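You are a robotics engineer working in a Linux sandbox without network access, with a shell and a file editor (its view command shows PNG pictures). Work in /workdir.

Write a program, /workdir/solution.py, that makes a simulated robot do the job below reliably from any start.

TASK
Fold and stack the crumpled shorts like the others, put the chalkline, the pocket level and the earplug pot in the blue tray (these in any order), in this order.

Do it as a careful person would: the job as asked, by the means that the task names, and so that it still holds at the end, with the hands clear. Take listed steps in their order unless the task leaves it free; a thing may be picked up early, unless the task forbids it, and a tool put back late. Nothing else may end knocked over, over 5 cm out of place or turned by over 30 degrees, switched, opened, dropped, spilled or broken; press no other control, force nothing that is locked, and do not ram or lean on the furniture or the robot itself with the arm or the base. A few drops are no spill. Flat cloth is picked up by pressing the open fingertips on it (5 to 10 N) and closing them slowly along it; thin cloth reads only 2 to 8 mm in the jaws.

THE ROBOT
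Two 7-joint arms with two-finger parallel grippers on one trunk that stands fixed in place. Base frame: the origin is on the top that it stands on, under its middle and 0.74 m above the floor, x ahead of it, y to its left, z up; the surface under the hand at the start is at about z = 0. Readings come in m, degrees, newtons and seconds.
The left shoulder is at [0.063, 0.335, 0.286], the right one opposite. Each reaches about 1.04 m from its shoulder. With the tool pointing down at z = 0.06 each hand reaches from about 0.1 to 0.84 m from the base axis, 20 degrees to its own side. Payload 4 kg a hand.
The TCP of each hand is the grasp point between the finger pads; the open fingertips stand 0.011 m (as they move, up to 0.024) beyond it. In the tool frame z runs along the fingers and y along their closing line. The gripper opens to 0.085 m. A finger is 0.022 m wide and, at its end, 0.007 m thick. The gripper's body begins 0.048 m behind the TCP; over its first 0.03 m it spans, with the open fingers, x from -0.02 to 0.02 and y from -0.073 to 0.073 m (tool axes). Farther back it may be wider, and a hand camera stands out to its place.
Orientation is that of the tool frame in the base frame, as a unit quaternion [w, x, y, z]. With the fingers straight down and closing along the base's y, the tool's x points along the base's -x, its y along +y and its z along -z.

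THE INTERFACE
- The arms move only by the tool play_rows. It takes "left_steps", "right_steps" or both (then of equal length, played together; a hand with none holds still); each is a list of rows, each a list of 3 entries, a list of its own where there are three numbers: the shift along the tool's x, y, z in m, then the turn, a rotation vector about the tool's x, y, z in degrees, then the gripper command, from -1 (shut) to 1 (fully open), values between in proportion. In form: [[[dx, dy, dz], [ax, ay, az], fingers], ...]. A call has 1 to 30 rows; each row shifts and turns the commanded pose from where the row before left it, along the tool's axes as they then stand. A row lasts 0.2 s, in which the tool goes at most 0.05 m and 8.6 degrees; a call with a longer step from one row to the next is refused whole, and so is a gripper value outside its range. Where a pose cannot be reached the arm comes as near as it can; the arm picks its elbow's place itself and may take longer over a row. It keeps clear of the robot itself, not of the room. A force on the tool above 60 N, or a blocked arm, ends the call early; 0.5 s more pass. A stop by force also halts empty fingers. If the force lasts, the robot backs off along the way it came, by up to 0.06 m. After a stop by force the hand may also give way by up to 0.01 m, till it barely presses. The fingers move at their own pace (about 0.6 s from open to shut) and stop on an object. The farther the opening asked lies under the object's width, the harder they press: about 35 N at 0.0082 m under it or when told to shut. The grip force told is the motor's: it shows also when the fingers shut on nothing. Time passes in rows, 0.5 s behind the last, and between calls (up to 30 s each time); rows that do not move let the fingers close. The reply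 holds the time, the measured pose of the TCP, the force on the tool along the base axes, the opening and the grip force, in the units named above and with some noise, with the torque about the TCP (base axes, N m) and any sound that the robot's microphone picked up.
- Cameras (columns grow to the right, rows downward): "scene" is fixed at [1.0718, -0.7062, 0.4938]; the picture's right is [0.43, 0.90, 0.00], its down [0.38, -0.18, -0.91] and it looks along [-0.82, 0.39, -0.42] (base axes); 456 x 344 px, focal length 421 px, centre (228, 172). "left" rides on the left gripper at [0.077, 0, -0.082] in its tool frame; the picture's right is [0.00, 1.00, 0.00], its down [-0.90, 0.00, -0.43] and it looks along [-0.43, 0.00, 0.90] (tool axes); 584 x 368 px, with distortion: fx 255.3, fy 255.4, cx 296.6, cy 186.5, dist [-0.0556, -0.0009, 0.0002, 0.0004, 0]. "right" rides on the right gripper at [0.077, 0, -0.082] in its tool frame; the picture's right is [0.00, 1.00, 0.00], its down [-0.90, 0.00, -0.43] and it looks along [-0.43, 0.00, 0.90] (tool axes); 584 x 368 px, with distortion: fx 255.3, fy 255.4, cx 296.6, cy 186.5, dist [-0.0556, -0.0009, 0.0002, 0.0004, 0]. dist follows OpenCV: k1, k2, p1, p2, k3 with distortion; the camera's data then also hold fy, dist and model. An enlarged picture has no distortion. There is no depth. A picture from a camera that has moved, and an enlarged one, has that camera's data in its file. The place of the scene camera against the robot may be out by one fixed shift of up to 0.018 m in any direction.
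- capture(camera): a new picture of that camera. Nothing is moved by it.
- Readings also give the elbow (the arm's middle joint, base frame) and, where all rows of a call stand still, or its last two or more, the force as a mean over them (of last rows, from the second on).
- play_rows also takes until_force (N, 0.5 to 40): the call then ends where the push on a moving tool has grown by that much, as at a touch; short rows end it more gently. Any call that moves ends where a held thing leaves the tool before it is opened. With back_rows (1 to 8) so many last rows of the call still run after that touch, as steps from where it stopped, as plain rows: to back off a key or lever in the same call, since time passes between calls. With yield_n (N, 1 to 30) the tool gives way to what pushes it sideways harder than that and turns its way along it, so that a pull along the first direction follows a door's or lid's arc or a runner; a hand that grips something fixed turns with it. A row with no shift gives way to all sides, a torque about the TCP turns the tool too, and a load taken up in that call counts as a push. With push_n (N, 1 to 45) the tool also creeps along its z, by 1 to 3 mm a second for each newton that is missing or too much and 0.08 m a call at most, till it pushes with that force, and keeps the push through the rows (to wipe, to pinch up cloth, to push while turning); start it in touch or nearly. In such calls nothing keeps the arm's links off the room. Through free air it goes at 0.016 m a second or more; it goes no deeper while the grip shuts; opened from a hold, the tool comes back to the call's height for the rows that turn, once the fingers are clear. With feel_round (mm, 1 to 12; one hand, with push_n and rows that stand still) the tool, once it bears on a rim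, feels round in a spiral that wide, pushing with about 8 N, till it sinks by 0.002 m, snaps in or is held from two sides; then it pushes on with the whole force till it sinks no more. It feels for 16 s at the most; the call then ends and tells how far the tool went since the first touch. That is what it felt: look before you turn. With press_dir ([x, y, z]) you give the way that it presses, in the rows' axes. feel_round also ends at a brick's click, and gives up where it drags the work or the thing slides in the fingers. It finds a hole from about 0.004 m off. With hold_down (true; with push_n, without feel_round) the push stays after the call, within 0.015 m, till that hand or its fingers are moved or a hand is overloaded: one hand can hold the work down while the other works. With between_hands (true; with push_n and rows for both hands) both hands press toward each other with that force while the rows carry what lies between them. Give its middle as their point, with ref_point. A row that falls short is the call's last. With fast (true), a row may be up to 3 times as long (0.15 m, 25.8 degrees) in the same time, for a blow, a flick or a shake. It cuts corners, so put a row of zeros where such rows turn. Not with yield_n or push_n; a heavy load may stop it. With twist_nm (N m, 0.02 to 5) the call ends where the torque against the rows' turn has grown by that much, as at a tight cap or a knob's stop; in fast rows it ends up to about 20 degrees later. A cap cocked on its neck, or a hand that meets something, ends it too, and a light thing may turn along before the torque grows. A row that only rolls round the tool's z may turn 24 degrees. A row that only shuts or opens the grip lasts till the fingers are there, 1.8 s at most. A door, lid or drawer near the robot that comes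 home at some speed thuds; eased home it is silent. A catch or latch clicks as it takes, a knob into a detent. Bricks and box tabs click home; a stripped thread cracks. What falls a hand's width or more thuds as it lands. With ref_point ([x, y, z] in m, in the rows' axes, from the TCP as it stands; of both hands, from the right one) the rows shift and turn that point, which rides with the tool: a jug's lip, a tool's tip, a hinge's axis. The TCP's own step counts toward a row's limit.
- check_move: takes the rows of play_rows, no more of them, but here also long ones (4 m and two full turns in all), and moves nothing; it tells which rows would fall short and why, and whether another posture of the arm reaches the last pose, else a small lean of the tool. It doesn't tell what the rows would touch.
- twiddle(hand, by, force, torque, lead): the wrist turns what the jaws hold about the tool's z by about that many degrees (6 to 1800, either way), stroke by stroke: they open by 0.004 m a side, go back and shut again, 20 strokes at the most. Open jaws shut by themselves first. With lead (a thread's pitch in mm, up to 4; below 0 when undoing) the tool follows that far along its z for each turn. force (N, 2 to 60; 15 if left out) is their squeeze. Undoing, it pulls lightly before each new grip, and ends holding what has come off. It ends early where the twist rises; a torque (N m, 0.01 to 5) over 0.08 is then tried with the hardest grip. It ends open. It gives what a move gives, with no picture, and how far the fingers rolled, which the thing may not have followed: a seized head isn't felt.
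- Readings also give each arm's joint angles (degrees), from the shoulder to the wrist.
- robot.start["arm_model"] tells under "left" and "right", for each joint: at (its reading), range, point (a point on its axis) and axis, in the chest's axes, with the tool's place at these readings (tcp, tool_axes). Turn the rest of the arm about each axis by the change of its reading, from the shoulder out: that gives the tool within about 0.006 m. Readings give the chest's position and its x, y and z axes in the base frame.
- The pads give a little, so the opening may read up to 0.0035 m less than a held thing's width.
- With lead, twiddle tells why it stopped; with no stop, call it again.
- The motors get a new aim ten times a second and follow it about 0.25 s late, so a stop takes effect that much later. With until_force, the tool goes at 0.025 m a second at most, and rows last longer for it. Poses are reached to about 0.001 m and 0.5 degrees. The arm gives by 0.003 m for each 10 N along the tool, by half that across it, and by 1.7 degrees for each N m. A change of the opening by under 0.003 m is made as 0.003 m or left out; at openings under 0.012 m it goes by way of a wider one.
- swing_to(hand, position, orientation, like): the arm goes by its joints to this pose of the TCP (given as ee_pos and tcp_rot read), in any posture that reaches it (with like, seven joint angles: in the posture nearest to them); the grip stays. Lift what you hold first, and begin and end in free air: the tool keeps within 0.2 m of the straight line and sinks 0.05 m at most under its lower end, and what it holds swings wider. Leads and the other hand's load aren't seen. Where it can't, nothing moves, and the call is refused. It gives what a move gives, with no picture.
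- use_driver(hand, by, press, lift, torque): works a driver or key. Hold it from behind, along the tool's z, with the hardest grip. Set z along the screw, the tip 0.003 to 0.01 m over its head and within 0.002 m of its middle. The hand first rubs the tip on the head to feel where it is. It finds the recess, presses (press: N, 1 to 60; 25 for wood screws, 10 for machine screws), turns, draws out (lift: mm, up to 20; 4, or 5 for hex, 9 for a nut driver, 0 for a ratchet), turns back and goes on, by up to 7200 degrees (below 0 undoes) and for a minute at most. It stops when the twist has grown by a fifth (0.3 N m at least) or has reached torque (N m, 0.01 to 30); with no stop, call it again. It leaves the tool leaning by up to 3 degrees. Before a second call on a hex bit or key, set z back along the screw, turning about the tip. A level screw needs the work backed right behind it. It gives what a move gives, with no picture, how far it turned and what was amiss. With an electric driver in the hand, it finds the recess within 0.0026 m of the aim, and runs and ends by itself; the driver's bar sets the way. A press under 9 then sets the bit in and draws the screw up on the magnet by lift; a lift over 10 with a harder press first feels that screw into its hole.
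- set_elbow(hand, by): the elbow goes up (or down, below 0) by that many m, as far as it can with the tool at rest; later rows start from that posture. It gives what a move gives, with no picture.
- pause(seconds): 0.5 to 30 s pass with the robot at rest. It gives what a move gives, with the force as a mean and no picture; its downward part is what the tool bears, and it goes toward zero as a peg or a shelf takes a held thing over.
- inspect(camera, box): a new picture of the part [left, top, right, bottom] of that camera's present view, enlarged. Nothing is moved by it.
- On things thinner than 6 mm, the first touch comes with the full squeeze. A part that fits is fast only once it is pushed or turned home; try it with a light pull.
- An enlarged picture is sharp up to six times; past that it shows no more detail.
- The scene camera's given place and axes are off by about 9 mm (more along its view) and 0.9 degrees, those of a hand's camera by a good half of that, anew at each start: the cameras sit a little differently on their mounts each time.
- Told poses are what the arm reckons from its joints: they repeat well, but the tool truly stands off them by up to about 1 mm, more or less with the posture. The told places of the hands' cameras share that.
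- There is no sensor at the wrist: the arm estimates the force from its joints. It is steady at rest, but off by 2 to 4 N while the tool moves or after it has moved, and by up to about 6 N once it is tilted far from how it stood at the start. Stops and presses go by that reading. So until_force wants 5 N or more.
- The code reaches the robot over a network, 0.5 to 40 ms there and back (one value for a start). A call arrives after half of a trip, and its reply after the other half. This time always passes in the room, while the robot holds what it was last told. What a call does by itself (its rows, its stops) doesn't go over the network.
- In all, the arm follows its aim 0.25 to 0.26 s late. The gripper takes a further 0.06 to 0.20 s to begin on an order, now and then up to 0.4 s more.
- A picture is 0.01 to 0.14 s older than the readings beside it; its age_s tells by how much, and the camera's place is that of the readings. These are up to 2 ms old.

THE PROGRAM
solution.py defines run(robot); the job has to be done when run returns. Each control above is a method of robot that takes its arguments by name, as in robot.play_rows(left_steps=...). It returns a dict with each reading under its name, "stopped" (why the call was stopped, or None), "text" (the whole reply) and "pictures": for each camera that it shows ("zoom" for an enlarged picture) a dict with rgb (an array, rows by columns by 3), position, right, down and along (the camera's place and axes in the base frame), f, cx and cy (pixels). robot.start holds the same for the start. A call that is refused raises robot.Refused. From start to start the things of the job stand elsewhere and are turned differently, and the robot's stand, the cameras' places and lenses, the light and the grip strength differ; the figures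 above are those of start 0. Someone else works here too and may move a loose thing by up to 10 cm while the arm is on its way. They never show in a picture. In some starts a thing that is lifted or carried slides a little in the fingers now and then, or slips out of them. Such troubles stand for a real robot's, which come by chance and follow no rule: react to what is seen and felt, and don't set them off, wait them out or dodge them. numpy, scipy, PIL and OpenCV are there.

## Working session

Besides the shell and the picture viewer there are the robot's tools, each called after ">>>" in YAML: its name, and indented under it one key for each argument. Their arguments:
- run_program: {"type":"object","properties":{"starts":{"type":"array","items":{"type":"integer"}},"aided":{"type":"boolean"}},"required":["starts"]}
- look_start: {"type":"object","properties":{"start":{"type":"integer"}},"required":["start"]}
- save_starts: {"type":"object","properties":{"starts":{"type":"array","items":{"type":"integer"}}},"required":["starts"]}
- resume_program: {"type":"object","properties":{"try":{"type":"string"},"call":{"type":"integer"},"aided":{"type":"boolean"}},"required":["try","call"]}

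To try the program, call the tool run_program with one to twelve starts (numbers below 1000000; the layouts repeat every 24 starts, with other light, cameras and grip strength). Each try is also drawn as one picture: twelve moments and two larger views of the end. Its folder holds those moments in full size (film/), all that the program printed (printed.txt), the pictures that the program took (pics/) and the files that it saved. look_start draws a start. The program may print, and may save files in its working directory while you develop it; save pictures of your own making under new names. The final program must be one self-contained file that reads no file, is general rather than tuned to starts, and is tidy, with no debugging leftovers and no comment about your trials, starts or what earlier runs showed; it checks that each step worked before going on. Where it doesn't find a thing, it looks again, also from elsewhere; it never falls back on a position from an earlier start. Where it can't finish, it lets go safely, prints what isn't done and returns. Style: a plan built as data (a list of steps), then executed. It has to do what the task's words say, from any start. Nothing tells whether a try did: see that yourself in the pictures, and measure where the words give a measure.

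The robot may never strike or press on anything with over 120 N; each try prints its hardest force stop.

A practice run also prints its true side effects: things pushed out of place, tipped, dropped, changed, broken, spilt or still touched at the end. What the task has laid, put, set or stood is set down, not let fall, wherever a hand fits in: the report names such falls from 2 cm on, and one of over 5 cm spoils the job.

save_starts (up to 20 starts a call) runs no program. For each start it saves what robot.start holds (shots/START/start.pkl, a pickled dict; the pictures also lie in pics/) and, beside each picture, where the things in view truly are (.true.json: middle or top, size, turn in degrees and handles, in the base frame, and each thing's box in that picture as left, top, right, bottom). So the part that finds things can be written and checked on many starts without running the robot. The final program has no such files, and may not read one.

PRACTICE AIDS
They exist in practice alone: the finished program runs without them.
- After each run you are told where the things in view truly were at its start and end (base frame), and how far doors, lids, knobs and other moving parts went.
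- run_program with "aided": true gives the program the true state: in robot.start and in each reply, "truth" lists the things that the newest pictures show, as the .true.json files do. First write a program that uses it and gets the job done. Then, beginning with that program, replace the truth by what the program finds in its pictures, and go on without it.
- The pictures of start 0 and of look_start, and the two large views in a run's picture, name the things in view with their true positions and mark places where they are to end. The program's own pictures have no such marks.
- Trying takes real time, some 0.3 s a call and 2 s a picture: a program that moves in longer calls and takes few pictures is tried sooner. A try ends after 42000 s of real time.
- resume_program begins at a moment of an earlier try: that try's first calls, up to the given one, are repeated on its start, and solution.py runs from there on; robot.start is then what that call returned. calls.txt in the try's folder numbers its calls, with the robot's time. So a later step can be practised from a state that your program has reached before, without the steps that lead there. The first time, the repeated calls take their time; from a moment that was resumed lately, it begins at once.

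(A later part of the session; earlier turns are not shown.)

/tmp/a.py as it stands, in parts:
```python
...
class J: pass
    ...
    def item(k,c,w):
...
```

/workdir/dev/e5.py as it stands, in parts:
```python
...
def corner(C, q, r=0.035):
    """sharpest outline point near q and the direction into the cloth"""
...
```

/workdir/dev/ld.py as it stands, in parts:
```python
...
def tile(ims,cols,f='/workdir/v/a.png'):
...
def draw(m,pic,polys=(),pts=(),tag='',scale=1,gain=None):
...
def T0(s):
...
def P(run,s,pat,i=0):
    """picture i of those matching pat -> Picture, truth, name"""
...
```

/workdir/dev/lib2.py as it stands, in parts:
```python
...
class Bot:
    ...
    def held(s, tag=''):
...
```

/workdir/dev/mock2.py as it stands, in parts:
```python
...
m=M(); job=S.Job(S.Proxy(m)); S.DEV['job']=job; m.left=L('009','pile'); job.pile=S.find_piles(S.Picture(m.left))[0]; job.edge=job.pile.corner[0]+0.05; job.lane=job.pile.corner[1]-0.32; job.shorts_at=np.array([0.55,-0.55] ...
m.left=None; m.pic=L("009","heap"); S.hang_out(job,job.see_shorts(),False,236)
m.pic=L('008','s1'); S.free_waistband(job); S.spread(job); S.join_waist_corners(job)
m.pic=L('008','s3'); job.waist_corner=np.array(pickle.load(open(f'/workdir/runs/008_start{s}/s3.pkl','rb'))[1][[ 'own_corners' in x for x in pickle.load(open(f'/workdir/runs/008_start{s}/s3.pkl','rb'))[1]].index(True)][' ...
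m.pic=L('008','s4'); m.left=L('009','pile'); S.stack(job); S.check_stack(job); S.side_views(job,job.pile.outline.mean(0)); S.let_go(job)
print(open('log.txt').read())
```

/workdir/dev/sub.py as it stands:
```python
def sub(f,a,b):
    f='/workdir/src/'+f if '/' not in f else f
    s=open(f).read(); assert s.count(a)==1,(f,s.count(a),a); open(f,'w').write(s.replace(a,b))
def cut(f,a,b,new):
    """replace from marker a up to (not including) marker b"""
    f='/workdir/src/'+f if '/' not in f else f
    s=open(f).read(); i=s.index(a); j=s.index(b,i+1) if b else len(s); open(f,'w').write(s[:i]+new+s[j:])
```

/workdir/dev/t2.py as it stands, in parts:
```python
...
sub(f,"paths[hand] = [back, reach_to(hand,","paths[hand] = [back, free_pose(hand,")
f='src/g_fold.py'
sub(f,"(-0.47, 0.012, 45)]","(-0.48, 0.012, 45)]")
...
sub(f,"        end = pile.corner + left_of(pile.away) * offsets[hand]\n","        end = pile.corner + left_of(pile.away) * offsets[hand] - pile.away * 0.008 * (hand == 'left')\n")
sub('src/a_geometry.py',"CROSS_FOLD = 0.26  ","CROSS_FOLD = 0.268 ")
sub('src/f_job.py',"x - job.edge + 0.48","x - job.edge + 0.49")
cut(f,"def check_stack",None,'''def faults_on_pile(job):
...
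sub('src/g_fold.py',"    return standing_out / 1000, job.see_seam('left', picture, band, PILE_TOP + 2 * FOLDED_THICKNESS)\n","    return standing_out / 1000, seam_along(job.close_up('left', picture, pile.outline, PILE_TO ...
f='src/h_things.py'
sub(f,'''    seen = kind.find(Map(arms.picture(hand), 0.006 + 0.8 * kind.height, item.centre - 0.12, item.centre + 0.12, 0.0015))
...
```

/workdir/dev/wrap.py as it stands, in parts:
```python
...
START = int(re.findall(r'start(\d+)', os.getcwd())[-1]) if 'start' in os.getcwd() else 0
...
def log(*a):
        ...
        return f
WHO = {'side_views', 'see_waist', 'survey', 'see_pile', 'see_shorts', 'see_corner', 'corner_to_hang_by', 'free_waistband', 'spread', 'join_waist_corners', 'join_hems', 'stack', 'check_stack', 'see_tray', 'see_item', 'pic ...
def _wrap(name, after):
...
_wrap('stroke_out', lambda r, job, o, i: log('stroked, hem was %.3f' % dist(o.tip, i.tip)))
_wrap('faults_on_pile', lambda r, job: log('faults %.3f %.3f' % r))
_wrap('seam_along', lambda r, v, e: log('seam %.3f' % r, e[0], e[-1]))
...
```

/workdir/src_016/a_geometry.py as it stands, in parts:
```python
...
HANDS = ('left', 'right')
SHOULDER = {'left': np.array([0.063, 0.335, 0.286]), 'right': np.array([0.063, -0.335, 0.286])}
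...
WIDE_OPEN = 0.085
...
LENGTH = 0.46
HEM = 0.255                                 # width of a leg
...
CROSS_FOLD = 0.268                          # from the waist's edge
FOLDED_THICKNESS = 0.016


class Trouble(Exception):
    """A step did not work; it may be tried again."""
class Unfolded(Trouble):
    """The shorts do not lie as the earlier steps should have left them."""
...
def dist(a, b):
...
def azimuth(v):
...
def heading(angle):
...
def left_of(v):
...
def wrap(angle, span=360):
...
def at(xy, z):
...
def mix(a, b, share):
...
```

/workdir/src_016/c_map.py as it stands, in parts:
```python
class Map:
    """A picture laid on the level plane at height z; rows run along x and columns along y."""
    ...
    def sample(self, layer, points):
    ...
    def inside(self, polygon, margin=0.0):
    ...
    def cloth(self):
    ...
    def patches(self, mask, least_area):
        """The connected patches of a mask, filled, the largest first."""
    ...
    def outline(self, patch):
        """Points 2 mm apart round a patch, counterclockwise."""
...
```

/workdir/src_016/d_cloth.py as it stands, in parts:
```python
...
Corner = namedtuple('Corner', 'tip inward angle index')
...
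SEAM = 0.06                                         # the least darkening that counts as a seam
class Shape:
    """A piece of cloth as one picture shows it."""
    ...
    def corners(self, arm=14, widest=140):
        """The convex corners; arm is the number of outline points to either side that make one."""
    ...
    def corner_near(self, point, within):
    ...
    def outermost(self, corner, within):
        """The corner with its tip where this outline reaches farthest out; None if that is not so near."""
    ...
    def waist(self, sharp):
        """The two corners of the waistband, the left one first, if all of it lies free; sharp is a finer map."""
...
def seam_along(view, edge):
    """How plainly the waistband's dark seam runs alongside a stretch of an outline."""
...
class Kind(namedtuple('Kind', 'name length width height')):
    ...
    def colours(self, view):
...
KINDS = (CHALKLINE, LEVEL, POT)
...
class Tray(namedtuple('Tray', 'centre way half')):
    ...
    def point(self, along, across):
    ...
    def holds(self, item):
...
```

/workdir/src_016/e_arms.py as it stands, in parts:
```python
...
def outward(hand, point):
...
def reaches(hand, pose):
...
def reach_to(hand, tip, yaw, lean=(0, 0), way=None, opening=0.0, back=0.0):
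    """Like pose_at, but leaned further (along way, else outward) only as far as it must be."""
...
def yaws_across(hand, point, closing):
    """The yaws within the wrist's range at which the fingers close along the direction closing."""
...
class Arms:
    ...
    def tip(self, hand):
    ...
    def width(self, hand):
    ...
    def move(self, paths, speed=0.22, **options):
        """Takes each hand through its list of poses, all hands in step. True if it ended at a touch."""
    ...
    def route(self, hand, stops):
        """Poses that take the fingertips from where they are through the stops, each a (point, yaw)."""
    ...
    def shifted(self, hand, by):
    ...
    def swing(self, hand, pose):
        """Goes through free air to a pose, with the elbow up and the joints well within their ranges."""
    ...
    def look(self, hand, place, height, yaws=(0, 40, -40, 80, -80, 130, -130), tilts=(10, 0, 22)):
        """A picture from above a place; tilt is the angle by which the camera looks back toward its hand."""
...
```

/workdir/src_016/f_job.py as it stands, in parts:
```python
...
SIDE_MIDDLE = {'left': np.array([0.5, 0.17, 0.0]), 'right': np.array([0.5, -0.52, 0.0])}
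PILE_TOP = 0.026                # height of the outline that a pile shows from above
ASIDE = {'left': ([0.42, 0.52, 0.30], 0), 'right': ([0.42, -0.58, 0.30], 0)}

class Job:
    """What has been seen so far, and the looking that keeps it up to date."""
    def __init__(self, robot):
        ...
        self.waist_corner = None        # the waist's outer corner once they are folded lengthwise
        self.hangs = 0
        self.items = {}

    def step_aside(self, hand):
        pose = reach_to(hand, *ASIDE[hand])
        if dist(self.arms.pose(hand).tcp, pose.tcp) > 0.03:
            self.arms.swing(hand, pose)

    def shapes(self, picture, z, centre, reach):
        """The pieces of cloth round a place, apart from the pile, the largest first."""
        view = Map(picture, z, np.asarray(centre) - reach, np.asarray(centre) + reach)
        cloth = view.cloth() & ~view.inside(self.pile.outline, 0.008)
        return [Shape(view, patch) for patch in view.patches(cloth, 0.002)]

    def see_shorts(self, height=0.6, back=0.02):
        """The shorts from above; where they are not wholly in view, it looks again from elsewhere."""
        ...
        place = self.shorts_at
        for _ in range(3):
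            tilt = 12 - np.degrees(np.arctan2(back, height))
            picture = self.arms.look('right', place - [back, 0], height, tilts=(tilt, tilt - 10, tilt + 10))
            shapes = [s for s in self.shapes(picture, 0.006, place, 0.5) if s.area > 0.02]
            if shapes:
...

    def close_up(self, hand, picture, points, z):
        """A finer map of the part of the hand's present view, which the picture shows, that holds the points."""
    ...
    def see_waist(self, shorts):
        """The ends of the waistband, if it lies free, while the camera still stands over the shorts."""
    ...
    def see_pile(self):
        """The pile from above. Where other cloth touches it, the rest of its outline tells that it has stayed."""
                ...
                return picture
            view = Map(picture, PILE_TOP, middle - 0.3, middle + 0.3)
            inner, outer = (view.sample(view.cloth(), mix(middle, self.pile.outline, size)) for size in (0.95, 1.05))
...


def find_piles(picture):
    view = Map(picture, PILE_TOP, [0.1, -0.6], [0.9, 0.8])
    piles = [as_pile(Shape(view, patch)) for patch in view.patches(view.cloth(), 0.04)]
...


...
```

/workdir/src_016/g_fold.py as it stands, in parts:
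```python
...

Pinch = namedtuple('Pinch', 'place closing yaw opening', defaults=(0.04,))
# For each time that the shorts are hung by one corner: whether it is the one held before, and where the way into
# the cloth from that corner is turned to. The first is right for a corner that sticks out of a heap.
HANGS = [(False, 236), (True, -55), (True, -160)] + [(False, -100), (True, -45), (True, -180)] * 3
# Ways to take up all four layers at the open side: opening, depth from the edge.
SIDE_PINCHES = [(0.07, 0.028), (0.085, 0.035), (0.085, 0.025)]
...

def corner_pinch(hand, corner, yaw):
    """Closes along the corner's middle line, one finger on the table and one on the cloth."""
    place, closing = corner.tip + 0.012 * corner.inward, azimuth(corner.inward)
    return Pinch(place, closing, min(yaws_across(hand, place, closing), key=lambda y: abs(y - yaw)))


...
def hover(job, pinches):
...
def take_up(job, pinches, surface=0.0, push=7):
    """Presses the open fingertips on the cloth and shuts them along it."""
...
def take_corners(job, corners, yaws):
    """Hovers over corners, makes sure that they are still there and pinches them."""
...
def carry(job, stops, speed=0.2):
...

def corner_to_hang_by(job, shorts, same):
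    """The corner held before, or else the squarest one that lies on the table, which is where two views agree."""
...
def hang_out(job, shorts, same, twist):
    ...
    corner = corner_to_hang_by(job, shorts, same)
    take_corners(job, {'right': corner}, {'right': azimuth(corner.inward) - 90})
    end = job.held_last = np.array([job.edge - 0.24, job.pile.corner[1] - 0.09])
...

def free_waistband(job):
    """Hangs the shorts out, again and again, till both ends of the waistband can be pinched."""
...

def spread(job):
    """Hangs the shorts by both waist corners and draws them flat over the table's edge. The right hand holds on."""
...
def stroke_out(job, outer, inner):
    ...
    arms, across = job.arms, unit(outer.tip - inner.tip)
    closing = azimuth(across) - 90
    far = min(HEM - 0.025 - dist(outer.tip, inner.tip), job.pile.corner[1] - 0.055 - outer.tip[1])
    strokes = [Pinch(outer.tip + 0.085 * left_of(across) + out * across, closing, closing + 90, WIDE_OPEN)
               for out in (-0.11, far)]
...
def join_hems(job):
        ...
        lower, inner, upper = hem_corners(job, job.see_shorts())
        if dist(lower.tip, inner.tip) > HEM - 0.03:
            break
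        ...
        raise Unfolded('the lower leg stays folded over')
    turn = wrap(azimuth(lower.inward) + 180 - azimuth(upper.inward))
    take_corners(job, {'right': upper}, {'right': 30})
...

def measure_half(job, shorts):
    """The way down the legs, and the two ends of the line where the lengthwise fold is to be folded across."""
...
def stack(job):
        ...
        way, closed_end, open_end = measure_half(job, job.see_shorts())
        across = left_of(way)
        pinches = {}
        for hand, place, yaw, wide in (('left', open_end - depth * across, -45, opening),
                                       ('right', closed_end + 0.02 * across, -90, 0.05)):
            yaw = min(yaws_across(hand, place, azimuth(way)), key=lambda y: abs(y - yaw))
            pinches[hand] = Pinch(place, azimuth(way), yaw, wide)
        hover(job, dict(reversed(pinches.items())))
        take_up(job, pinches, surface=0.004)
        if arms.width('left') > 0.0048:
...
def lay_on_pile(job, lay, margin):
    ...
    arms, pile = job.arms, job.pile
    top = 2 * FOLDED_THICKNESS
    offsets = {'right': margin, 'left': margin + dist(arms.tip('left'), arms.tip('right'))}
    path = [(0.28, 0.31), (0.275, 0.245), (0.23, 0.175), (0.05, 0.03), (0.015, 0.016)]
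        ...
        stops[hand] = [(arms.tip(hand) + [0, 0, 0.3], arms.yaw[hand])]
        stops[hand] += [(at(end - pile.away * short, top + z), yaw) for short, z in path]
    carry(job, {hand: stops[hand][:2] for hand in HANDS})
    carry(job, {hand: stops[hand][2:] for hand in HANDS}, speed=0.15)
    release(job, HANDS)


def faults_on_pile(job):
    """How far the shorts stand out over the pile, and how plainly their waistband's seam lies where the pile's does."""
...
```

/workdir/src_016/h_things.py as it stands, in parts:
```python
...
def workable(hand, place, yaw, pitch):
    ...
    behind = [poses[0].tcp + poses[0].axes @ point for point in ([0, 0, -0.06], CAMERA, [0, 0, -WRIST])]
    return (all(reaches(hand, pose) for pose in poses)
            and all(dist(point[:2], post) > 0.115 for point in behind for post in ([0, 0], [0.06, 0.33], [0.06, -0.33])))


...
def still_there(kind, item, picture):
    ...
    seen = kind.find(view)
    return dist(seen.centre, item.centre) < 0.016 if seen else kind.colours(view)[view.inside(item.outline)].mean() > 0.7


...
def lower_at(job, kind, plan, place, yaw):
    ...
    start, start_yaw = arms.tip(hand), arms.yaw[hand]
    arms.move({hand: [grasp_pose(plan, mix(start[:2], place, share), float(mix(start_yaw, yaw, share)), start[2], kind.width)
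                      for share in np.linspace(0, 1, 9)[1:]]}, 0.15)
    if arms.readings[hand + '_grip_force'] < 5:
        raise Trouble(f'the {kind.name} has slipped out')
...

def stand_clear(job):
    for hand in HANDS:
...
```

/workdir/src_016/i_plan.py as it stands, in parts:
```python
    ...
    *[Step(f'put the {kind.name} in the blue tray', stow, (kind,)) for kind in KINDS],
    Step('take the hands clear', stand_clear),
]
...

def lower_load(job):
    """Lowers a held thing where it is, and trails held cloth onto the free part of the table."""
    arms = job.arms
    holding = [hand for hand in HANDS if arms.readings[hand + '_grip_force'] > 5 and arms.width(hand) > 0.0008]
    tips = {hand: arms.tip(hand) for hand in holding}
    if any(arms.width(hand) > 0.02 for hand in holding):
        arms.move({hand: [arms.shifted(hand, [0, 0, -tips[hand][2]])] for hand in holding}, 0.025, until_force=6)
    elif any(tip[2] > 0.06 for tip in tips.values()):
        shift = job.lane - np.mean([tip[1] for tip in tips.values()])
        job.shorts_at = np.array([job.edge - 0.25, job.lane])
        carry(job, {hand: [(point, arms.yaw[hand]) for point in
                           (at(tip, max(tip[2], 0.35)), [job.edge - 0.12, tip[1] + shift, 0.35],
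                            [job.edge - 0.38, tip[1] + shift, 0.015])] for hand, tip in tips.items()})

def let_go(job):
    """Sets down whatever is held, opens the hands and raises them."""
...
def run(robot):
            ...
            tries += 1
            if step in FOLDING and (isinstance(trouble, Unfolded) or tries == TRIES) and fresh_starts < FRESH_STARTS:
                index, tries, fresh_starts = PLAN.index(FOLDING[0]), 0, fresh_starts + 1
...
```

```bash
cd /workdir; cat > /tmp/h.py <<'E'
exec(open('dev/ld.py').read())
ims=[]
for s in (28,45,46,42,38,44):
    for pat in ('join_hems-see_shorts','stack-see_shorts'):
        p,t,nm=P(16,s,pat,-1); x=[q for q in t if 'own_corners' in q][0]; o=np.array(x['own_corners'])
        if pat[0]=='j': A=o[3,:2]
        m=Map(p,0.008,A+[-0.03,-0.26],A+[0.51,0.14],0.0015)
        ims.append(draw(m,p,[],[(q,'GHBA'[k]) for k,q in enumerate(o)],f'{s}',1.0))
tile(ims,6)
E
python3 /tmp/h.py
```

```text
(no output)
```

View /workdir/v/a.png

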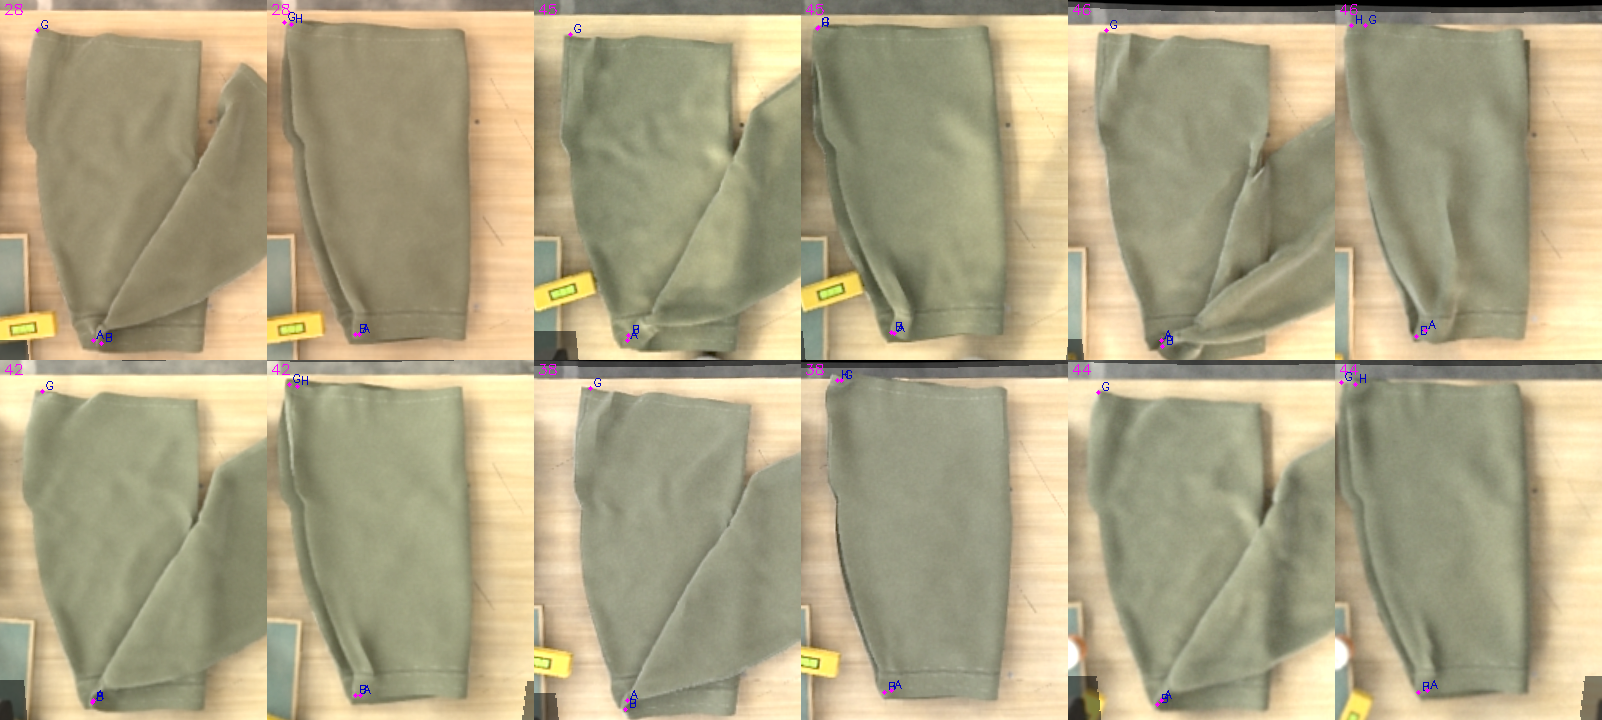

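```bash
cd /workdir; cat > /tmp/h.py <<'E'
exec(open('dev/ld.py').read())
import re
mm=lambda v:np.round(np.asarray(v)*1000).astype(int)
for s in (28,45,46,42,27,24,38,40,41,30,44):
    p,t,nm=P(16,s,'join_hems-see_shorts',-1); o=np.array([q for q in t if 'own_corners' in q][0]['own_corners']); A=o[3,:2]
    m=Map(p,0.006,A+[-0.1,-0.6],A+[0.55,0.115+0.02],0.002); sh=Shape(m,m.patches(m.cloth(),0.03)[0])
    lo=sh.corner_near(o[0,:2],0.05); near=sh.outline[np.linalg.norm(sh.outline-lo.tip,axis=1)<0.10]; sil=near[:,1].max()
    p,t,nm=P(16,s,'stack-see_shorts',-1); o2=np.array([q for q in t if 'own_corners' in q][0]['own_corners'])
    L=open(f'runs/016_start{s}/log.txt').read(); L=L[L.index('== lay hem'):]
    c=re.search(r"carried \[\('r', \[(.*?)\], (-?\d+)",L); tip=np.array(eval(c.group(1)))[:2]
    k=re.search(r"took \[\('r', \[(.*?)\], (-?\d+)",L); tk=np.array(eval(k.group(1)))[:2]
    print(s,'sil-A',mm(sil-A[1]),'tip-sil',mm(lo.tip[1]-sil),'inw',round(azimuth(lo.inward)),'G-sil',mm(o[0,1]-sil),'| after G-sil',mm(o2[0,1]-sil),'H-sil',mm(o2[1,1]-sil),'hand-sil',mm(tip[1]-sil),'H-hand',mm(o2[1,:2]-tip),'yaw',k.group(2),c.group(2),'pinch-H',mm(tk-o[1,:2]), 'Hz',mm(o[1,2]))
E
python3 /tmp/h.py
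```

```text
28 sil-A 100 tip-sil -20 inw -154 G-sil -16 | after G-sil 14 H-sil 3 hand-sil -13 H-hand [19 16] yaw 13 -63 pinch-H [-7 12] Hz 15
45 sil-A 100 tip-sil -10 inw -142 G-sil -14 | after G-sil 14 H-sil 15 hand-sil -6 H-hand [21 21] yaw 6 -53 pinch-H [-4 14] Hz 15
46 sil-A 100 tip-sil -8 inw -139 G-sil -18 | after G-sil -6 H-sil 15 hand-sil -4 H-hand [23 19] yaw 2 -50 pinch-H [-5 12] Hz 13
42 sil-A 104 tip-sil -19 inw -145 G-sil -27 | after G-sil 3 H-sil -9 hand-sil -15 H-hand [19  6] yaw 9 -57 pinch-H [-6 14] Hz 15
27 sil-A 98 tip-sil -20 inw -151 G-sil -17 | after G-sil 6 H-sil -8 hand-sil -15 H-hand [27  7] yaw 5 -62 pinch-H [-7 10] Hz 14
24 sil-A 110 tip-sil -8 inw -140 G-sil -17 | after G-sil 13 H-sil 16 hand-sil -1 H-hand [16 17] yaw 11 -48 pinch-H [-6 12] Hz 15
38 sil-A 79 tip-sil -16 inw -147 G-sil -24 | after G-sil 1 H-sil 7 hand-sil -10 H-hand [25 17] yaw 3 -53 pinch-H [-5 14] Hz 15
40 sil-A 88 tip-sil -22 inw -152 G-sil -23 | after G-sil 14 H-sil -6 hand-sil -20 H-hand [29 14] yaw 10 -61 pinch-H [-7 13] Hz 16
41 sil-A 104 tip-sil -6 inw -137 G-sil -15 | after G-sil 13 H-sil 14 hand-sil -4 H-hand [19 18] yaw 10 -49 pinch-H [-5 14] Hz 15
30 sil-A 104 tip-sil -21 inw -152 G-sil -18 | after G-sil 6 H-sil -9 hand-sil -15 H-hand [10  6] yaw 11 -59 pinch-H [-8 13] Hz 15
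44 sil-A 112 tip-sil -16 inw -149 G-sil -18 | after G-sil 18 H-sil -2 hand-sil -16 H-hand [20 14] yaw 7 -64 pinch-H [-7 15] Hz 14
```

```bash
cd /workdir; cat > /tmp/ed.py <<'E'
exec(open('/workdir/dev/sub.py').read())
# geometry / constants
sub('a_geometry.py',"FOLDED_THICKNESS = 0.016\n","\n# Heights of the pile, of the outline that it shows from above, and of the top of shorts laid on it.\nPILE_TOP, PILE_EDGE, STACKED_TOP = 0.032, 0.026, 0.064\n")
sub('f_job.py',"PILE_TOP = 0.026                # height of the outline that a pile shows from above\n","")
sub('f_job.py',"view = Map(picture, PILE_TOP, middle - 0.3","view = Map(picture, PILE_EDGE, middle - 0.3")
sub('f_job.py',"view = Map(picture, PILE_TOP, [0.1, -0.6]","view = Map(picture, PILE_EDGE, [0.1, -0.6]")
sub('f_job.py',"        self.hangs = 0\n","        self.hangs = 0\n        self.on_pile = False\n")
cut('f_job.py',"    def step_aside(self, hand):","    def shapes(",'''    def step_aside(self, hand):
        arms, pose = self.arms, reach_to(hand, *ASIDE[hand])
        if dist(arms.pose(hand).tcp, pose.tcp) > 0.03:
            try:
                arms.swing(hand, pose)
            except arms.robot.Refused:          # from close by the trunk, the hand first has to come out ahead
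                tip = arms.tip(hand)
                arms.move({hand: arms.route(hand, [([0.42, tip[1], max(tip[2], 0.3)], arms.yaw[hand])])})
                arms.swing(hand, pose)

''')
sub('f_job.py','''            tilt = 12 - np.degrees(np.arctan2(back, height))
            picture = self.arms.look('right', place - [back, 0], height, tilts=(tilt, tilt - 10, tilt + 10))
''','''            beyond_reach = max(dist(place, SHOULDER['right'][:2]) + height - back - 1.2, 0)
            over = place - [back, 0] - beyond_reach * heading(outward('right', place))
            tilt = 12 - np.degrees(np.arctan2(back + beyond_reach, height))
            picture = self.arms.look('right', over, height, tilts=(tilt, tilt - 10, tilt + 10))
''')
# hanging
cut('g_fold.py',"# For each time that the shorts are hung","# Ways to take up all four",'''# For each time that the shorts are hung by one corner: which corner, and where the way into the cloth from that
# corner is turned to. The far corner is the one that hung lowest; these are waist and hem corners by turns.
HANGS = [('squarest', 236), ('same', 305), ('same', 200)] + [('far', 236), ('same', 305)] * 4
''')
cut('g_fold.py',"def corner_to_hang_by(","    take_corners(job, {'right': corner}, {'right': azimuth",'''def corner_to_hang_by(job, shorts, which):
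    """The corner held before, or the far one; else the squarest on the table, which is where two views agree."""
    if which == 'same' and (same := shorts.outermost(Corner(job.held_last, heading(-90), 90, 0), 0.07)):
        return same
    if which == 'far' and (corners := shorts.corners(10)):
        return max(corners, key=lambda c: dist(c.tip, job.held_last))
    height = min(0.2 + 1.35 * shorts.radius, 0.6)
    first, second = (job.see_shorts(height, back).corners(10) for back in (0.0, 0.12))
    first = [c for c in first if dist(c.tip, SHOULDER['right'][:2]) > 0.3]
    if not first or not second:
        raise Trouble('the shorts show no corner within reach')
    pairs = [(c, min(second, key=lambda d: dist(c.tip, d.tip))) for c in first]
    return min(pairs, key=lambda p: abs((p[0].angle + p[1].angle) / 2 - 90) + 2000 * dist(p[0].tip, p[1].tip))[0]


def hang_out(job, corner, twist):
    """Lifts the shorts by one corner till they hang free, turns them and trails them onto the table."""
    arms = job.arms
''')
cut('g_fold.py',"def free_waistband(job):","def spread(job):",'''def trail_down(job, hands):
    """Lifts held cloth clear of everything and trails it onto the free part of the table."""
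    arms = job.arms
    tips = {hand: arms.tip(hand) for hand in hands}
    shift = job.lane - np.mean([tip[1] for tip in tips.values()])
    job.shorts_at = np.array([job.edge - 0.25, job.lane])
    carry(job, {hand: [(point, arms.yaw[hand]) for point in
                       (at(tip, 0.55), [job.edge - 0.12, tip[1] + shift, 0.55],
                        [job.edge - 0.1, tip[1] + shift, 0.3], [job.edge - 0.36, tip[1] + shift, 0.015])]
                for hand, tip in tips.items()})


def take_off_pile(job):
    """Takes badly folded shorts off the pile again, by their top layer."""
    away = job.pile.away
    pinches = {'right': Pinch(job.pile.corner + 0.06 * (left_of(away) - away), azimuth(away) - 90, 0.05)}
    job.step_aside('left')
    hover(job, pinches)
    take_up(job, pinches, surface=PILE_TOP + 0.01)
    job.on_pile = False
    trail_down(job, ['right'])
    release(job, ['right'])
    job.see_pile()


def free_waistband(job):
    """Hangs the shorts out, again and again, till the waistband lies free from the corner that was held."""
    if job.on_pile:
        take_off_pile(job)
    while True:
        shorts = job.see_shorts()
        job.waist = job.see_waist(shorts)
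        if job.waist and job.hangs and dist(job.waist[0].tip, job.held_last) < 0.15:
            return
        if job.hangs == len(HANGS):
            raise Trouble('the waistband does not come free')
        which, twist = HANGS[job.hangs]
        hang_out(job, job.waist[0] if job.waist else corner_to_hang_by(job, shorts, which), twist)


''')
# Pinch without the unused closing field
sub('g_fold.py',"'place closing yaw opening'","'place yaw opening'")
sub('g_fold.py',"""    place, closing = corner.tip + 0.012 * corner.inward, azimuth(corner.inward)
    return Pinch(place, closing, min(yaws_across(hand, place, closing), key=lambda y: abs(y - yaw)))
""","""    place = corner.tip + 0.012 * corner.inward
    return Pinch(place, yaw_near(hand, place, corner.inward, yaw))
""")
sub('g_fold.py',"def corner_pinch(hand, corner, yaw):",'''def yaw_near(hand, place, closing, yaw):
    return min(yaws_across(hand, place, azimuth(closing)), key=lambda y: abs(y - yaw))


def corner_pinch(hand, corner, yaw):''')
sub('g_fold.py',"    closing = azimuth(across) - 90\n","")
sub('g_fold.py',"+ out * across, closing, closing + 90, WIDE_OPEN)","+ out * across, azimuth(across), WIDE_OPEN)")
cut('g_fold.py',"        across = left_of(way)\n        pinches = {}","        take_up(job, pinches, surface=0.004)",'''        across = left_of(way)
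        right, left = closed_end + 0.02 * across, open_end - depth * across
        pinches = {'right': Pinch(right, yaw_near('right', right, way, -90), 0.05),
                   'left': Pinch(left, yaw_near('left', left, way, -45), opening)}
        hover(job, pinches)
''')
# hems
cut('g_fold.py',"    for _ in range(3):\n        lower, inner, upper","        if dist(lower.tip, inner.tip) > HEM",'''    for _ in range(3):
        shorts = job.see_shorts()
        lower, inner, upper = hem_corners(job, shorts)
''')
cut('g_fold.py',"    turn = wrap(azimuth(lower.inward) + 180","def measure_half",'''    side = shorts.outline[np.linalg.norm(shorts.outline - lower.tip, axis=1) < 0.1, 1].max()
    take_corners(job, {'right': upper}, {'right': 30})
    job.shorts_at = job.waist_corner + [LENGTH / 2, -0.05]
    lay_corner(job, np.array([lower.tip[0] - 0.008, side - 0.009]), wrap(38 - azimuth(upper.inward)), 0.12, heading(38))


''')
# pile
sub('g_fold.py',"    top = 2 * FOLDED_THICKNESS\n","")
sub('g_fold.py',"pile.away * short, top + z)","pile.away * short, PILE_TOP + z)")
sub('g_fold.py',"    carry(job, {hand: stops[hand][2:] for hand in HANDS}, speed=0.15)\n","    carry(job, {hand: stops[hand][2:] for hand in HANDS}, speed=0.15)\n    job.on_pile = True\n")
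cut('g_fold.py',"def faults_on_pile(job):",None,'''def measure_stack(job):
    """How far the shorts stand out over the pile, and how plainly their waistband shows where the pile's did."""
    pile, middle = job.pile, job.pile.outline.mean(0)
    picture = job.arms.look('left', middle + [0, -0.03], 0.45)
    view = Map(picture, PILE_TOP + 0.01, middle - 0.3, middle + 0.3)
    cloth = [patch for patch in view.patches(view.cloth(), 0.03) if view.sample(patch, [middle])[0] > 0.5]
    if not cloth:
        raise Trouble('the pile is not seen')
    hull = cv2.convexHull((pile.outline * 1000).astype('f4'))
    standing_out = max(-cv2.pointPolygonTest(hull, point.tolist(), True) for point in view.outline(cloth[0]) * 1000)
    top = job.close_up('left', picture, pile.outline, STACKED_TOP - 0.01)
    fold = pile.corner + np.arange(0.16, 0.02, -0.002)[:, None] * left_of(pile.away)
    return standing_out / 1000, max(seam_along(top, fold - (CROSS_FOLD + more) * pile.away) for more in (0, 0.012))


def check_stack(job):
    job.step_aside('right')
    standing_out, seam = measure_stack(job)
    if standing_out > 0.025:
        raise Unfolded('the shorts stand out over the pile')
    if seam < SEAM:
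        raise Unfolded('the waistband does not show on top of the pile')
''')
sub('a_geometry.py',"# Heights of the pile, of the outline that it shows from above, and of the top of shorts laid on it.\nPILE_TOP, PILE_EDGE, STACKED_TOP = 0.032, 0.026, 0.064\n",
 "PILE_TOP = 0.032\nPILE_EDGE = 0.026                           # height of the outline that the pile shows from above\n")
sub('g_fold.py',"STACKED_TOP - 0.01","PILE_TOP + 0.025")
# things
sub('h_things.py',"""    return (all(reaches(hand, pose) for pose in poses)
            and all(dist(point[:2], post) > 0.115 for point in behind for post in ([0, 0], [0.06, 0.33], [0.06, -0.33])))
""","""    posts = [np.zeros(2), *(shoulder[:2] for shoulder in SHOULDER.values())]
    return all(reaches(hand, pose) for pose in poses) and all(dist(p[:2], q) > 0.115 for p in behind for q in posts)
""")
sub('h_things.py',"""    return dist(seen.centre, item.centre) < 0.016 if seen else kind.colours(view)[view.inside(item.outline)].mean() > 0.7
""","""    if seen:
        return dist(seen.centre, item.centre) < 0.016
    return kind.colours(view)[view.inside(item.outline)].mean() > 0.7
""")
sub('h_things.py',"""    arms.move({hand: [grasp_pose(plan, mix(start[:2], place, share), float(mix(start_yaw, yaw, share)), start[2], kind.width)
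                      for share in np.linspace(0, 1, 9)[1:]]}, 0.15)
""","""    way = [(mix(start[:2], place, share), float(mix(start_yaw, yaw, share))) for share in np.linspace(0, 1, 9)[1:]]
    arms.move({hand: [grasp_pose(plan, *stop, start[2], kind.width) for stop in way]}, 0.15)
""")
sub('h_things.py',"def stand_clear(job):",'''def check_tray(job):
    """Looks at the tray once more, and fetches whatever is not in it."""
    found = see_tray(job)
    for kind in KINDS:
        if kind not in found or not job.tray.holds(found[kind]):
            stow(job, kind)


def stand_clear(job):''')
# plan
sub('i_plan.py',"    Step('take the hands clear'","    Step('see that all three lie in the tray', check_tray),\n    Step('take the hands clear'")
cut('i_plan.py',"def lower_load(job):","def let_go(job):",'''def lower_load(job):
    """Lowers a held thing where it is, and trails lifted cloth onto the table."""
    arms = job.arms
    holding = [hand for hand in HANDS if arms.readings[hand + '_grip_force'] > 5 and arms.width(hand) > 0.0008]
    heights = {hand: arms.tip(hand)[2] for hand in holding}
    if any(arms.width(hand) > 0.02 for hand in holding):
        arms.move({hand: [arms.shifted(hand, [0, 0, -heights[hand]])] for hand in holding}, 0.025, until_force=6)
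    elif any(height > 0.04 for height in heights.values()):
        trail_down(job, holding)


''')
cut('i_plan.py',"            if step in FOLDING and (isinstance",None,'''            given_up = isinstance(trouble, Unfolded) or tries == TRIES
            if given_up and step in FOLDING and fresh_starts < FRESH_STARTS:
                index, tries, fresh_starts, job.hangs = PLAN.index(FOLDING[0]), 0, fresh_starts + 1, 0
            elif given_up:
                print(f'Stopped: {trouble}. Not done: ' + '; '.join(s.name for s in PLAN[index:]) + '.')
                return
''')
E
python3 /tmp/ed.py && awk 'length>120{print FILENAME": "FNR}' src/*.py; grep -n "closing" dev/wrap.py | cut -c1-200
```

```text
41:_wrap('take_up', lambda r, job, p, **k: log('took', _hands(job, p), [(q.opening, round(q.closing)) for q in p.values()]))
```

```bash
cd /workdir; cat > /tmp/ed.py <<'E'
exec(open('/workdir/dev/sub.py').read())
sub('g_fold.py',"    carry(job, {hand: stops[hand][2:] for hand in HANDS}, speed=0.15)\n    job.on_pile = True\n","    job.on_pile = True\n    carry(job, {hand: stops[hand][2:] for hand in HANDS}, speed=0.15)\n")
sub('g_fold.py',"    job.on_pile = False\n    trail_down(job, ['right'])","    trail_down(job, ['right'])")
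sub('g_fold.py',"    job.shorts_at = np.array([job.edge - 0.25, job.lane])\n    carry(job, {hand: [(point","    job.shorts_at, job.on_pile = np.array([job.edge - 0.25, job.lane]), False\n    carry(job, {hand: [(point")
sub('g_fold.py',"""    arms = job.arms
    job.step_aside('right')
    job.see_pile()
""","""    arms = job.arms
    if job.on_pile:                     # they slipped out as they were laid; the next step judges them
        return
    job.step_aside('right')
    job.see_pile()
""")
sub('dev/wrap.py',"round(q.closing)","round(q.yaw)")
sub('dev/wrap.py',"_wrap('faults_on_pile'","_wrap('measure_stack'")
sub('dev/wrap.py',"'lay_corner'}","'lay_corner', 'take_off_pile', 'check_tray', 'trail_down'}")
E
python3 /tmp/ed.py
cat > dev/c2.py <<'E'
def configure():
    g = globals(); g['FRESH_STARTS'] = 1; del HANGS[8:]
    once = {}
    def fail_after(name, exc, nth=1):
        f = g[name]
        def w(*a, **k):
            r = f(*a, **k); once[name] = once.get(name, 0) + 1
            if once[name] == nth: log('FORCED after', name); raise exc('forced')
            return r
        g[name] = w
    if START == 1: fail_after('draw_taut', Trouble)          # two hands hold it aloft
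    if START == 3: fail_after('hem_corners', Unfolded)        # waist folded, legs apart
    if START == 5: fail_after('measure_half', Unfolded)       # half fold
    if START == 7: fail_after('measure_stack', Unfolded)      # on the pile
    if START == 9: fail_after('carry', Trouble, 6)            # lifted at the cross fold
    if START == 16: HANGS[0] = ('squarest', 60)               # a poor first hang
E
dev/build.sh dev/c2.py; sed -i 's/S.hang_out(job,job.see_shorts(),False,236)/S.hang_out(job,S.corner_to_hang_by(job,job.see_shorts(),"squarest"),236); S.corner_to_hang_by(job,job.see_shorts(),"far")/; s/S.check_stack(job);/S.measure_stack(job); S.take_off_pile(job);/' dev/mock2.py; python3 dev/mock2.py 14 2>&1 | cut -c1-170 | tail -42
cat > /tmp/r.py <<'E'
exec(open('dev/ld.py').read())
class R:
    class Refused(Exception): pass
    start={}
job=Job(R()); got=[]
job.arms.swing=lambda h,p: got.append(p); job.arms.picture=lambda h: None; job.step_aside=lambda h: None; job.shapes=lambda *a: []
for s in range(24):
    T=T0(s); k=[x for n,x in T.items() if 'own_corners' in x][0]; c=np.mean(k['own_corners'],0)[:2]; bad=0
    for d in [(0,0),(.1,0),(0,-.1),(.07,-.07),(-.1,0),(0,.1)]:
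        for h,b in ((0.6,0.02),(0.45,0),(0.45,0.12),(0.6,0),(0.6,.12)):
            job.shorts_at=c+d
            try: job.see_shorts(h,b)
            except Unfolded: pass
            except Trouble as e: bad+=1
    print(s,c,bad,end=' | ')
E
python3 /tmp/r.py
```

```text
1391 solution.py
  3.9 took [('r', [0.663, -0.494, 0.007], -53, 0.005, 30)] [(0.04, -53)]
 11.5 carried [('r', [0.482, 0.059, 0.012], -34, 0.005, 30)] [[-43.8, 38.9, -86.3]]
 15.0 seam 0.008 [ 0.444 -0.537] [ 0.661 -0.243]
 18.9 took [('r', [0.65, -0.239, 0.007], 75, 0.005, 30)] [(0.04, 75)]
 29.7 carried [('r', [0.482, 0.059, 0.012], -128, 0.005, 30)] [[-43.8, 38.9, -86.3]]
 33.2 seam 0.008 [ 0.444 -0.537] [ 0.661 -0.244]
 33.2 seam 0.089 [ 0.661 -0.244] [0.483 0.078]
 37.1 took [('l', [0.488, 0.065, 0.007], -19, 0.005, 30), ('r', [0.651, -0.239, 0.007], -103, 0.005, 30)] [(0.04, -19), (0.04, -103)]
 40.2 carried [('l', [0.622, -0.021, 0.52], -90, 0.005, 30), ('r', [0.622, -0.321, 0.52], -90, 0.005, 30)] [[15.4, 22.4, -23.6], [-43.8, 38.9, -86.3]]
 42.5 span 0.380
 48.4 carried [('l', [0.242, 0.006, 0.012], -135, 0.005, 30), ('r', [0.242, -0.348, 0.012], -45, 0.005, 30)] [[15.4, 22.4, -23.6], [-43.8, 38.9, -86.3]]
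 54.8 carried [('r', [0.238, -0.01, 0.017], 45, 0.005, 30)] [[-43.8, 38.9, -86.3]]
 59.4 hems [(array([0.694, 0.04 ]), -145), (array([ 0.662, -0.2  ]), 126), (array([ 0.355, -0.456]), 77)]
 65.4 stroked, hem was 0.242
 69.3 took [('r', [0.357, -0.444, 0.007], -13, 0.005, 30)] [(0.04, -13)]
 73.2 carried [('r', [0.686, 0.047, 0.017], -52, 0.005, 30)] [[-43.8, 38.9, -86.3]]
 77.8 half -6.0 [ 0.491 -0.191] [0.524 0.065] area 0.112
 81.7 took [('r', [0.493, -0.171, 0.009], -96, 0.005, 30), ('l', [0.521, 0.037, 0.004], -96, 0.005, 30)] [(0.05, -96), (0.07, -96)]
 85.6 carried [('l', [0.384, 0.378, 0.342], -90, 0.005, 30), ('r', [0.392, 0.168, 0.342], -90, 0.005, 30)] [[15.4, 22.4, -23.6], [-43.8, 38.9, -86.3]]
 88.9 carried [('l', [0.649, 0.379, 0.048], -90, 0.005, 30), ('r', [0.657, 0.169, 0.048], -90, 0.005, 30)] [[15.4, 22.4, -23.6], [-43.8, 38.9, -86.3]]
 92.2 seam 0.065 [0.404 0.308] [0.404 0.17 ]
 92.2 seam 0.065 [0.392 0.308] [0.392 0.17 ]
 92.2 faults -0.004 0.065
 95.9 took [('r', [0.612, 0.21, 0.05], -90, 0.005, 30)] [(0.05, -90)]
104.5 carried [('r', [0.362, -0.171, 0.015], -90, 0.005, 30)] [[-43.8, 38.9, -86.3]]

0 [ 0.501 -0.665] 0 | 1 [ 0.576 -0.609] 0 | 2 [ 0.528 -0.519] 0 | 3 [ 0.544 -0.685] 0 | 4 [ 0.536 -0.758] 0 | 5 [ 0.556 -0.482] 0 | 6 [ 0.537 -0.427] 0 | 7 [ 0.494 -0.452] 0 | 8 [ 0.561 -0.701] 0 | 9 [ 0.489 -0.73 ] 0 | 10 [ 0.481 -0.536] 0 | 11 [ 0.577 -0.797] 0 | 12 [ 0.511 -0.482] 0 | 13 [ 0.543 -0.492] 0 | 14 [ 0.565 -0.508] 0 | 15 [ 0.473 -0.538] 0 | 16 [ 0.485 -0.451] 0 | 17 [ 0.539 -0.516] 0 | 18 [ 0.518 -0.703] 0 | 19 [ 0.503 -0.521] 0 | 20 [ 0.502 -0.521] 0 | 21 [ 0.378 -0.699] 0 | 22 [ 0.493 -0.757] 0 | 23 [ 0.529 -0.53 ] 0 | 
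```

```bash
cd /workdir; cp -r src src_017
```

```text
(no output)
```

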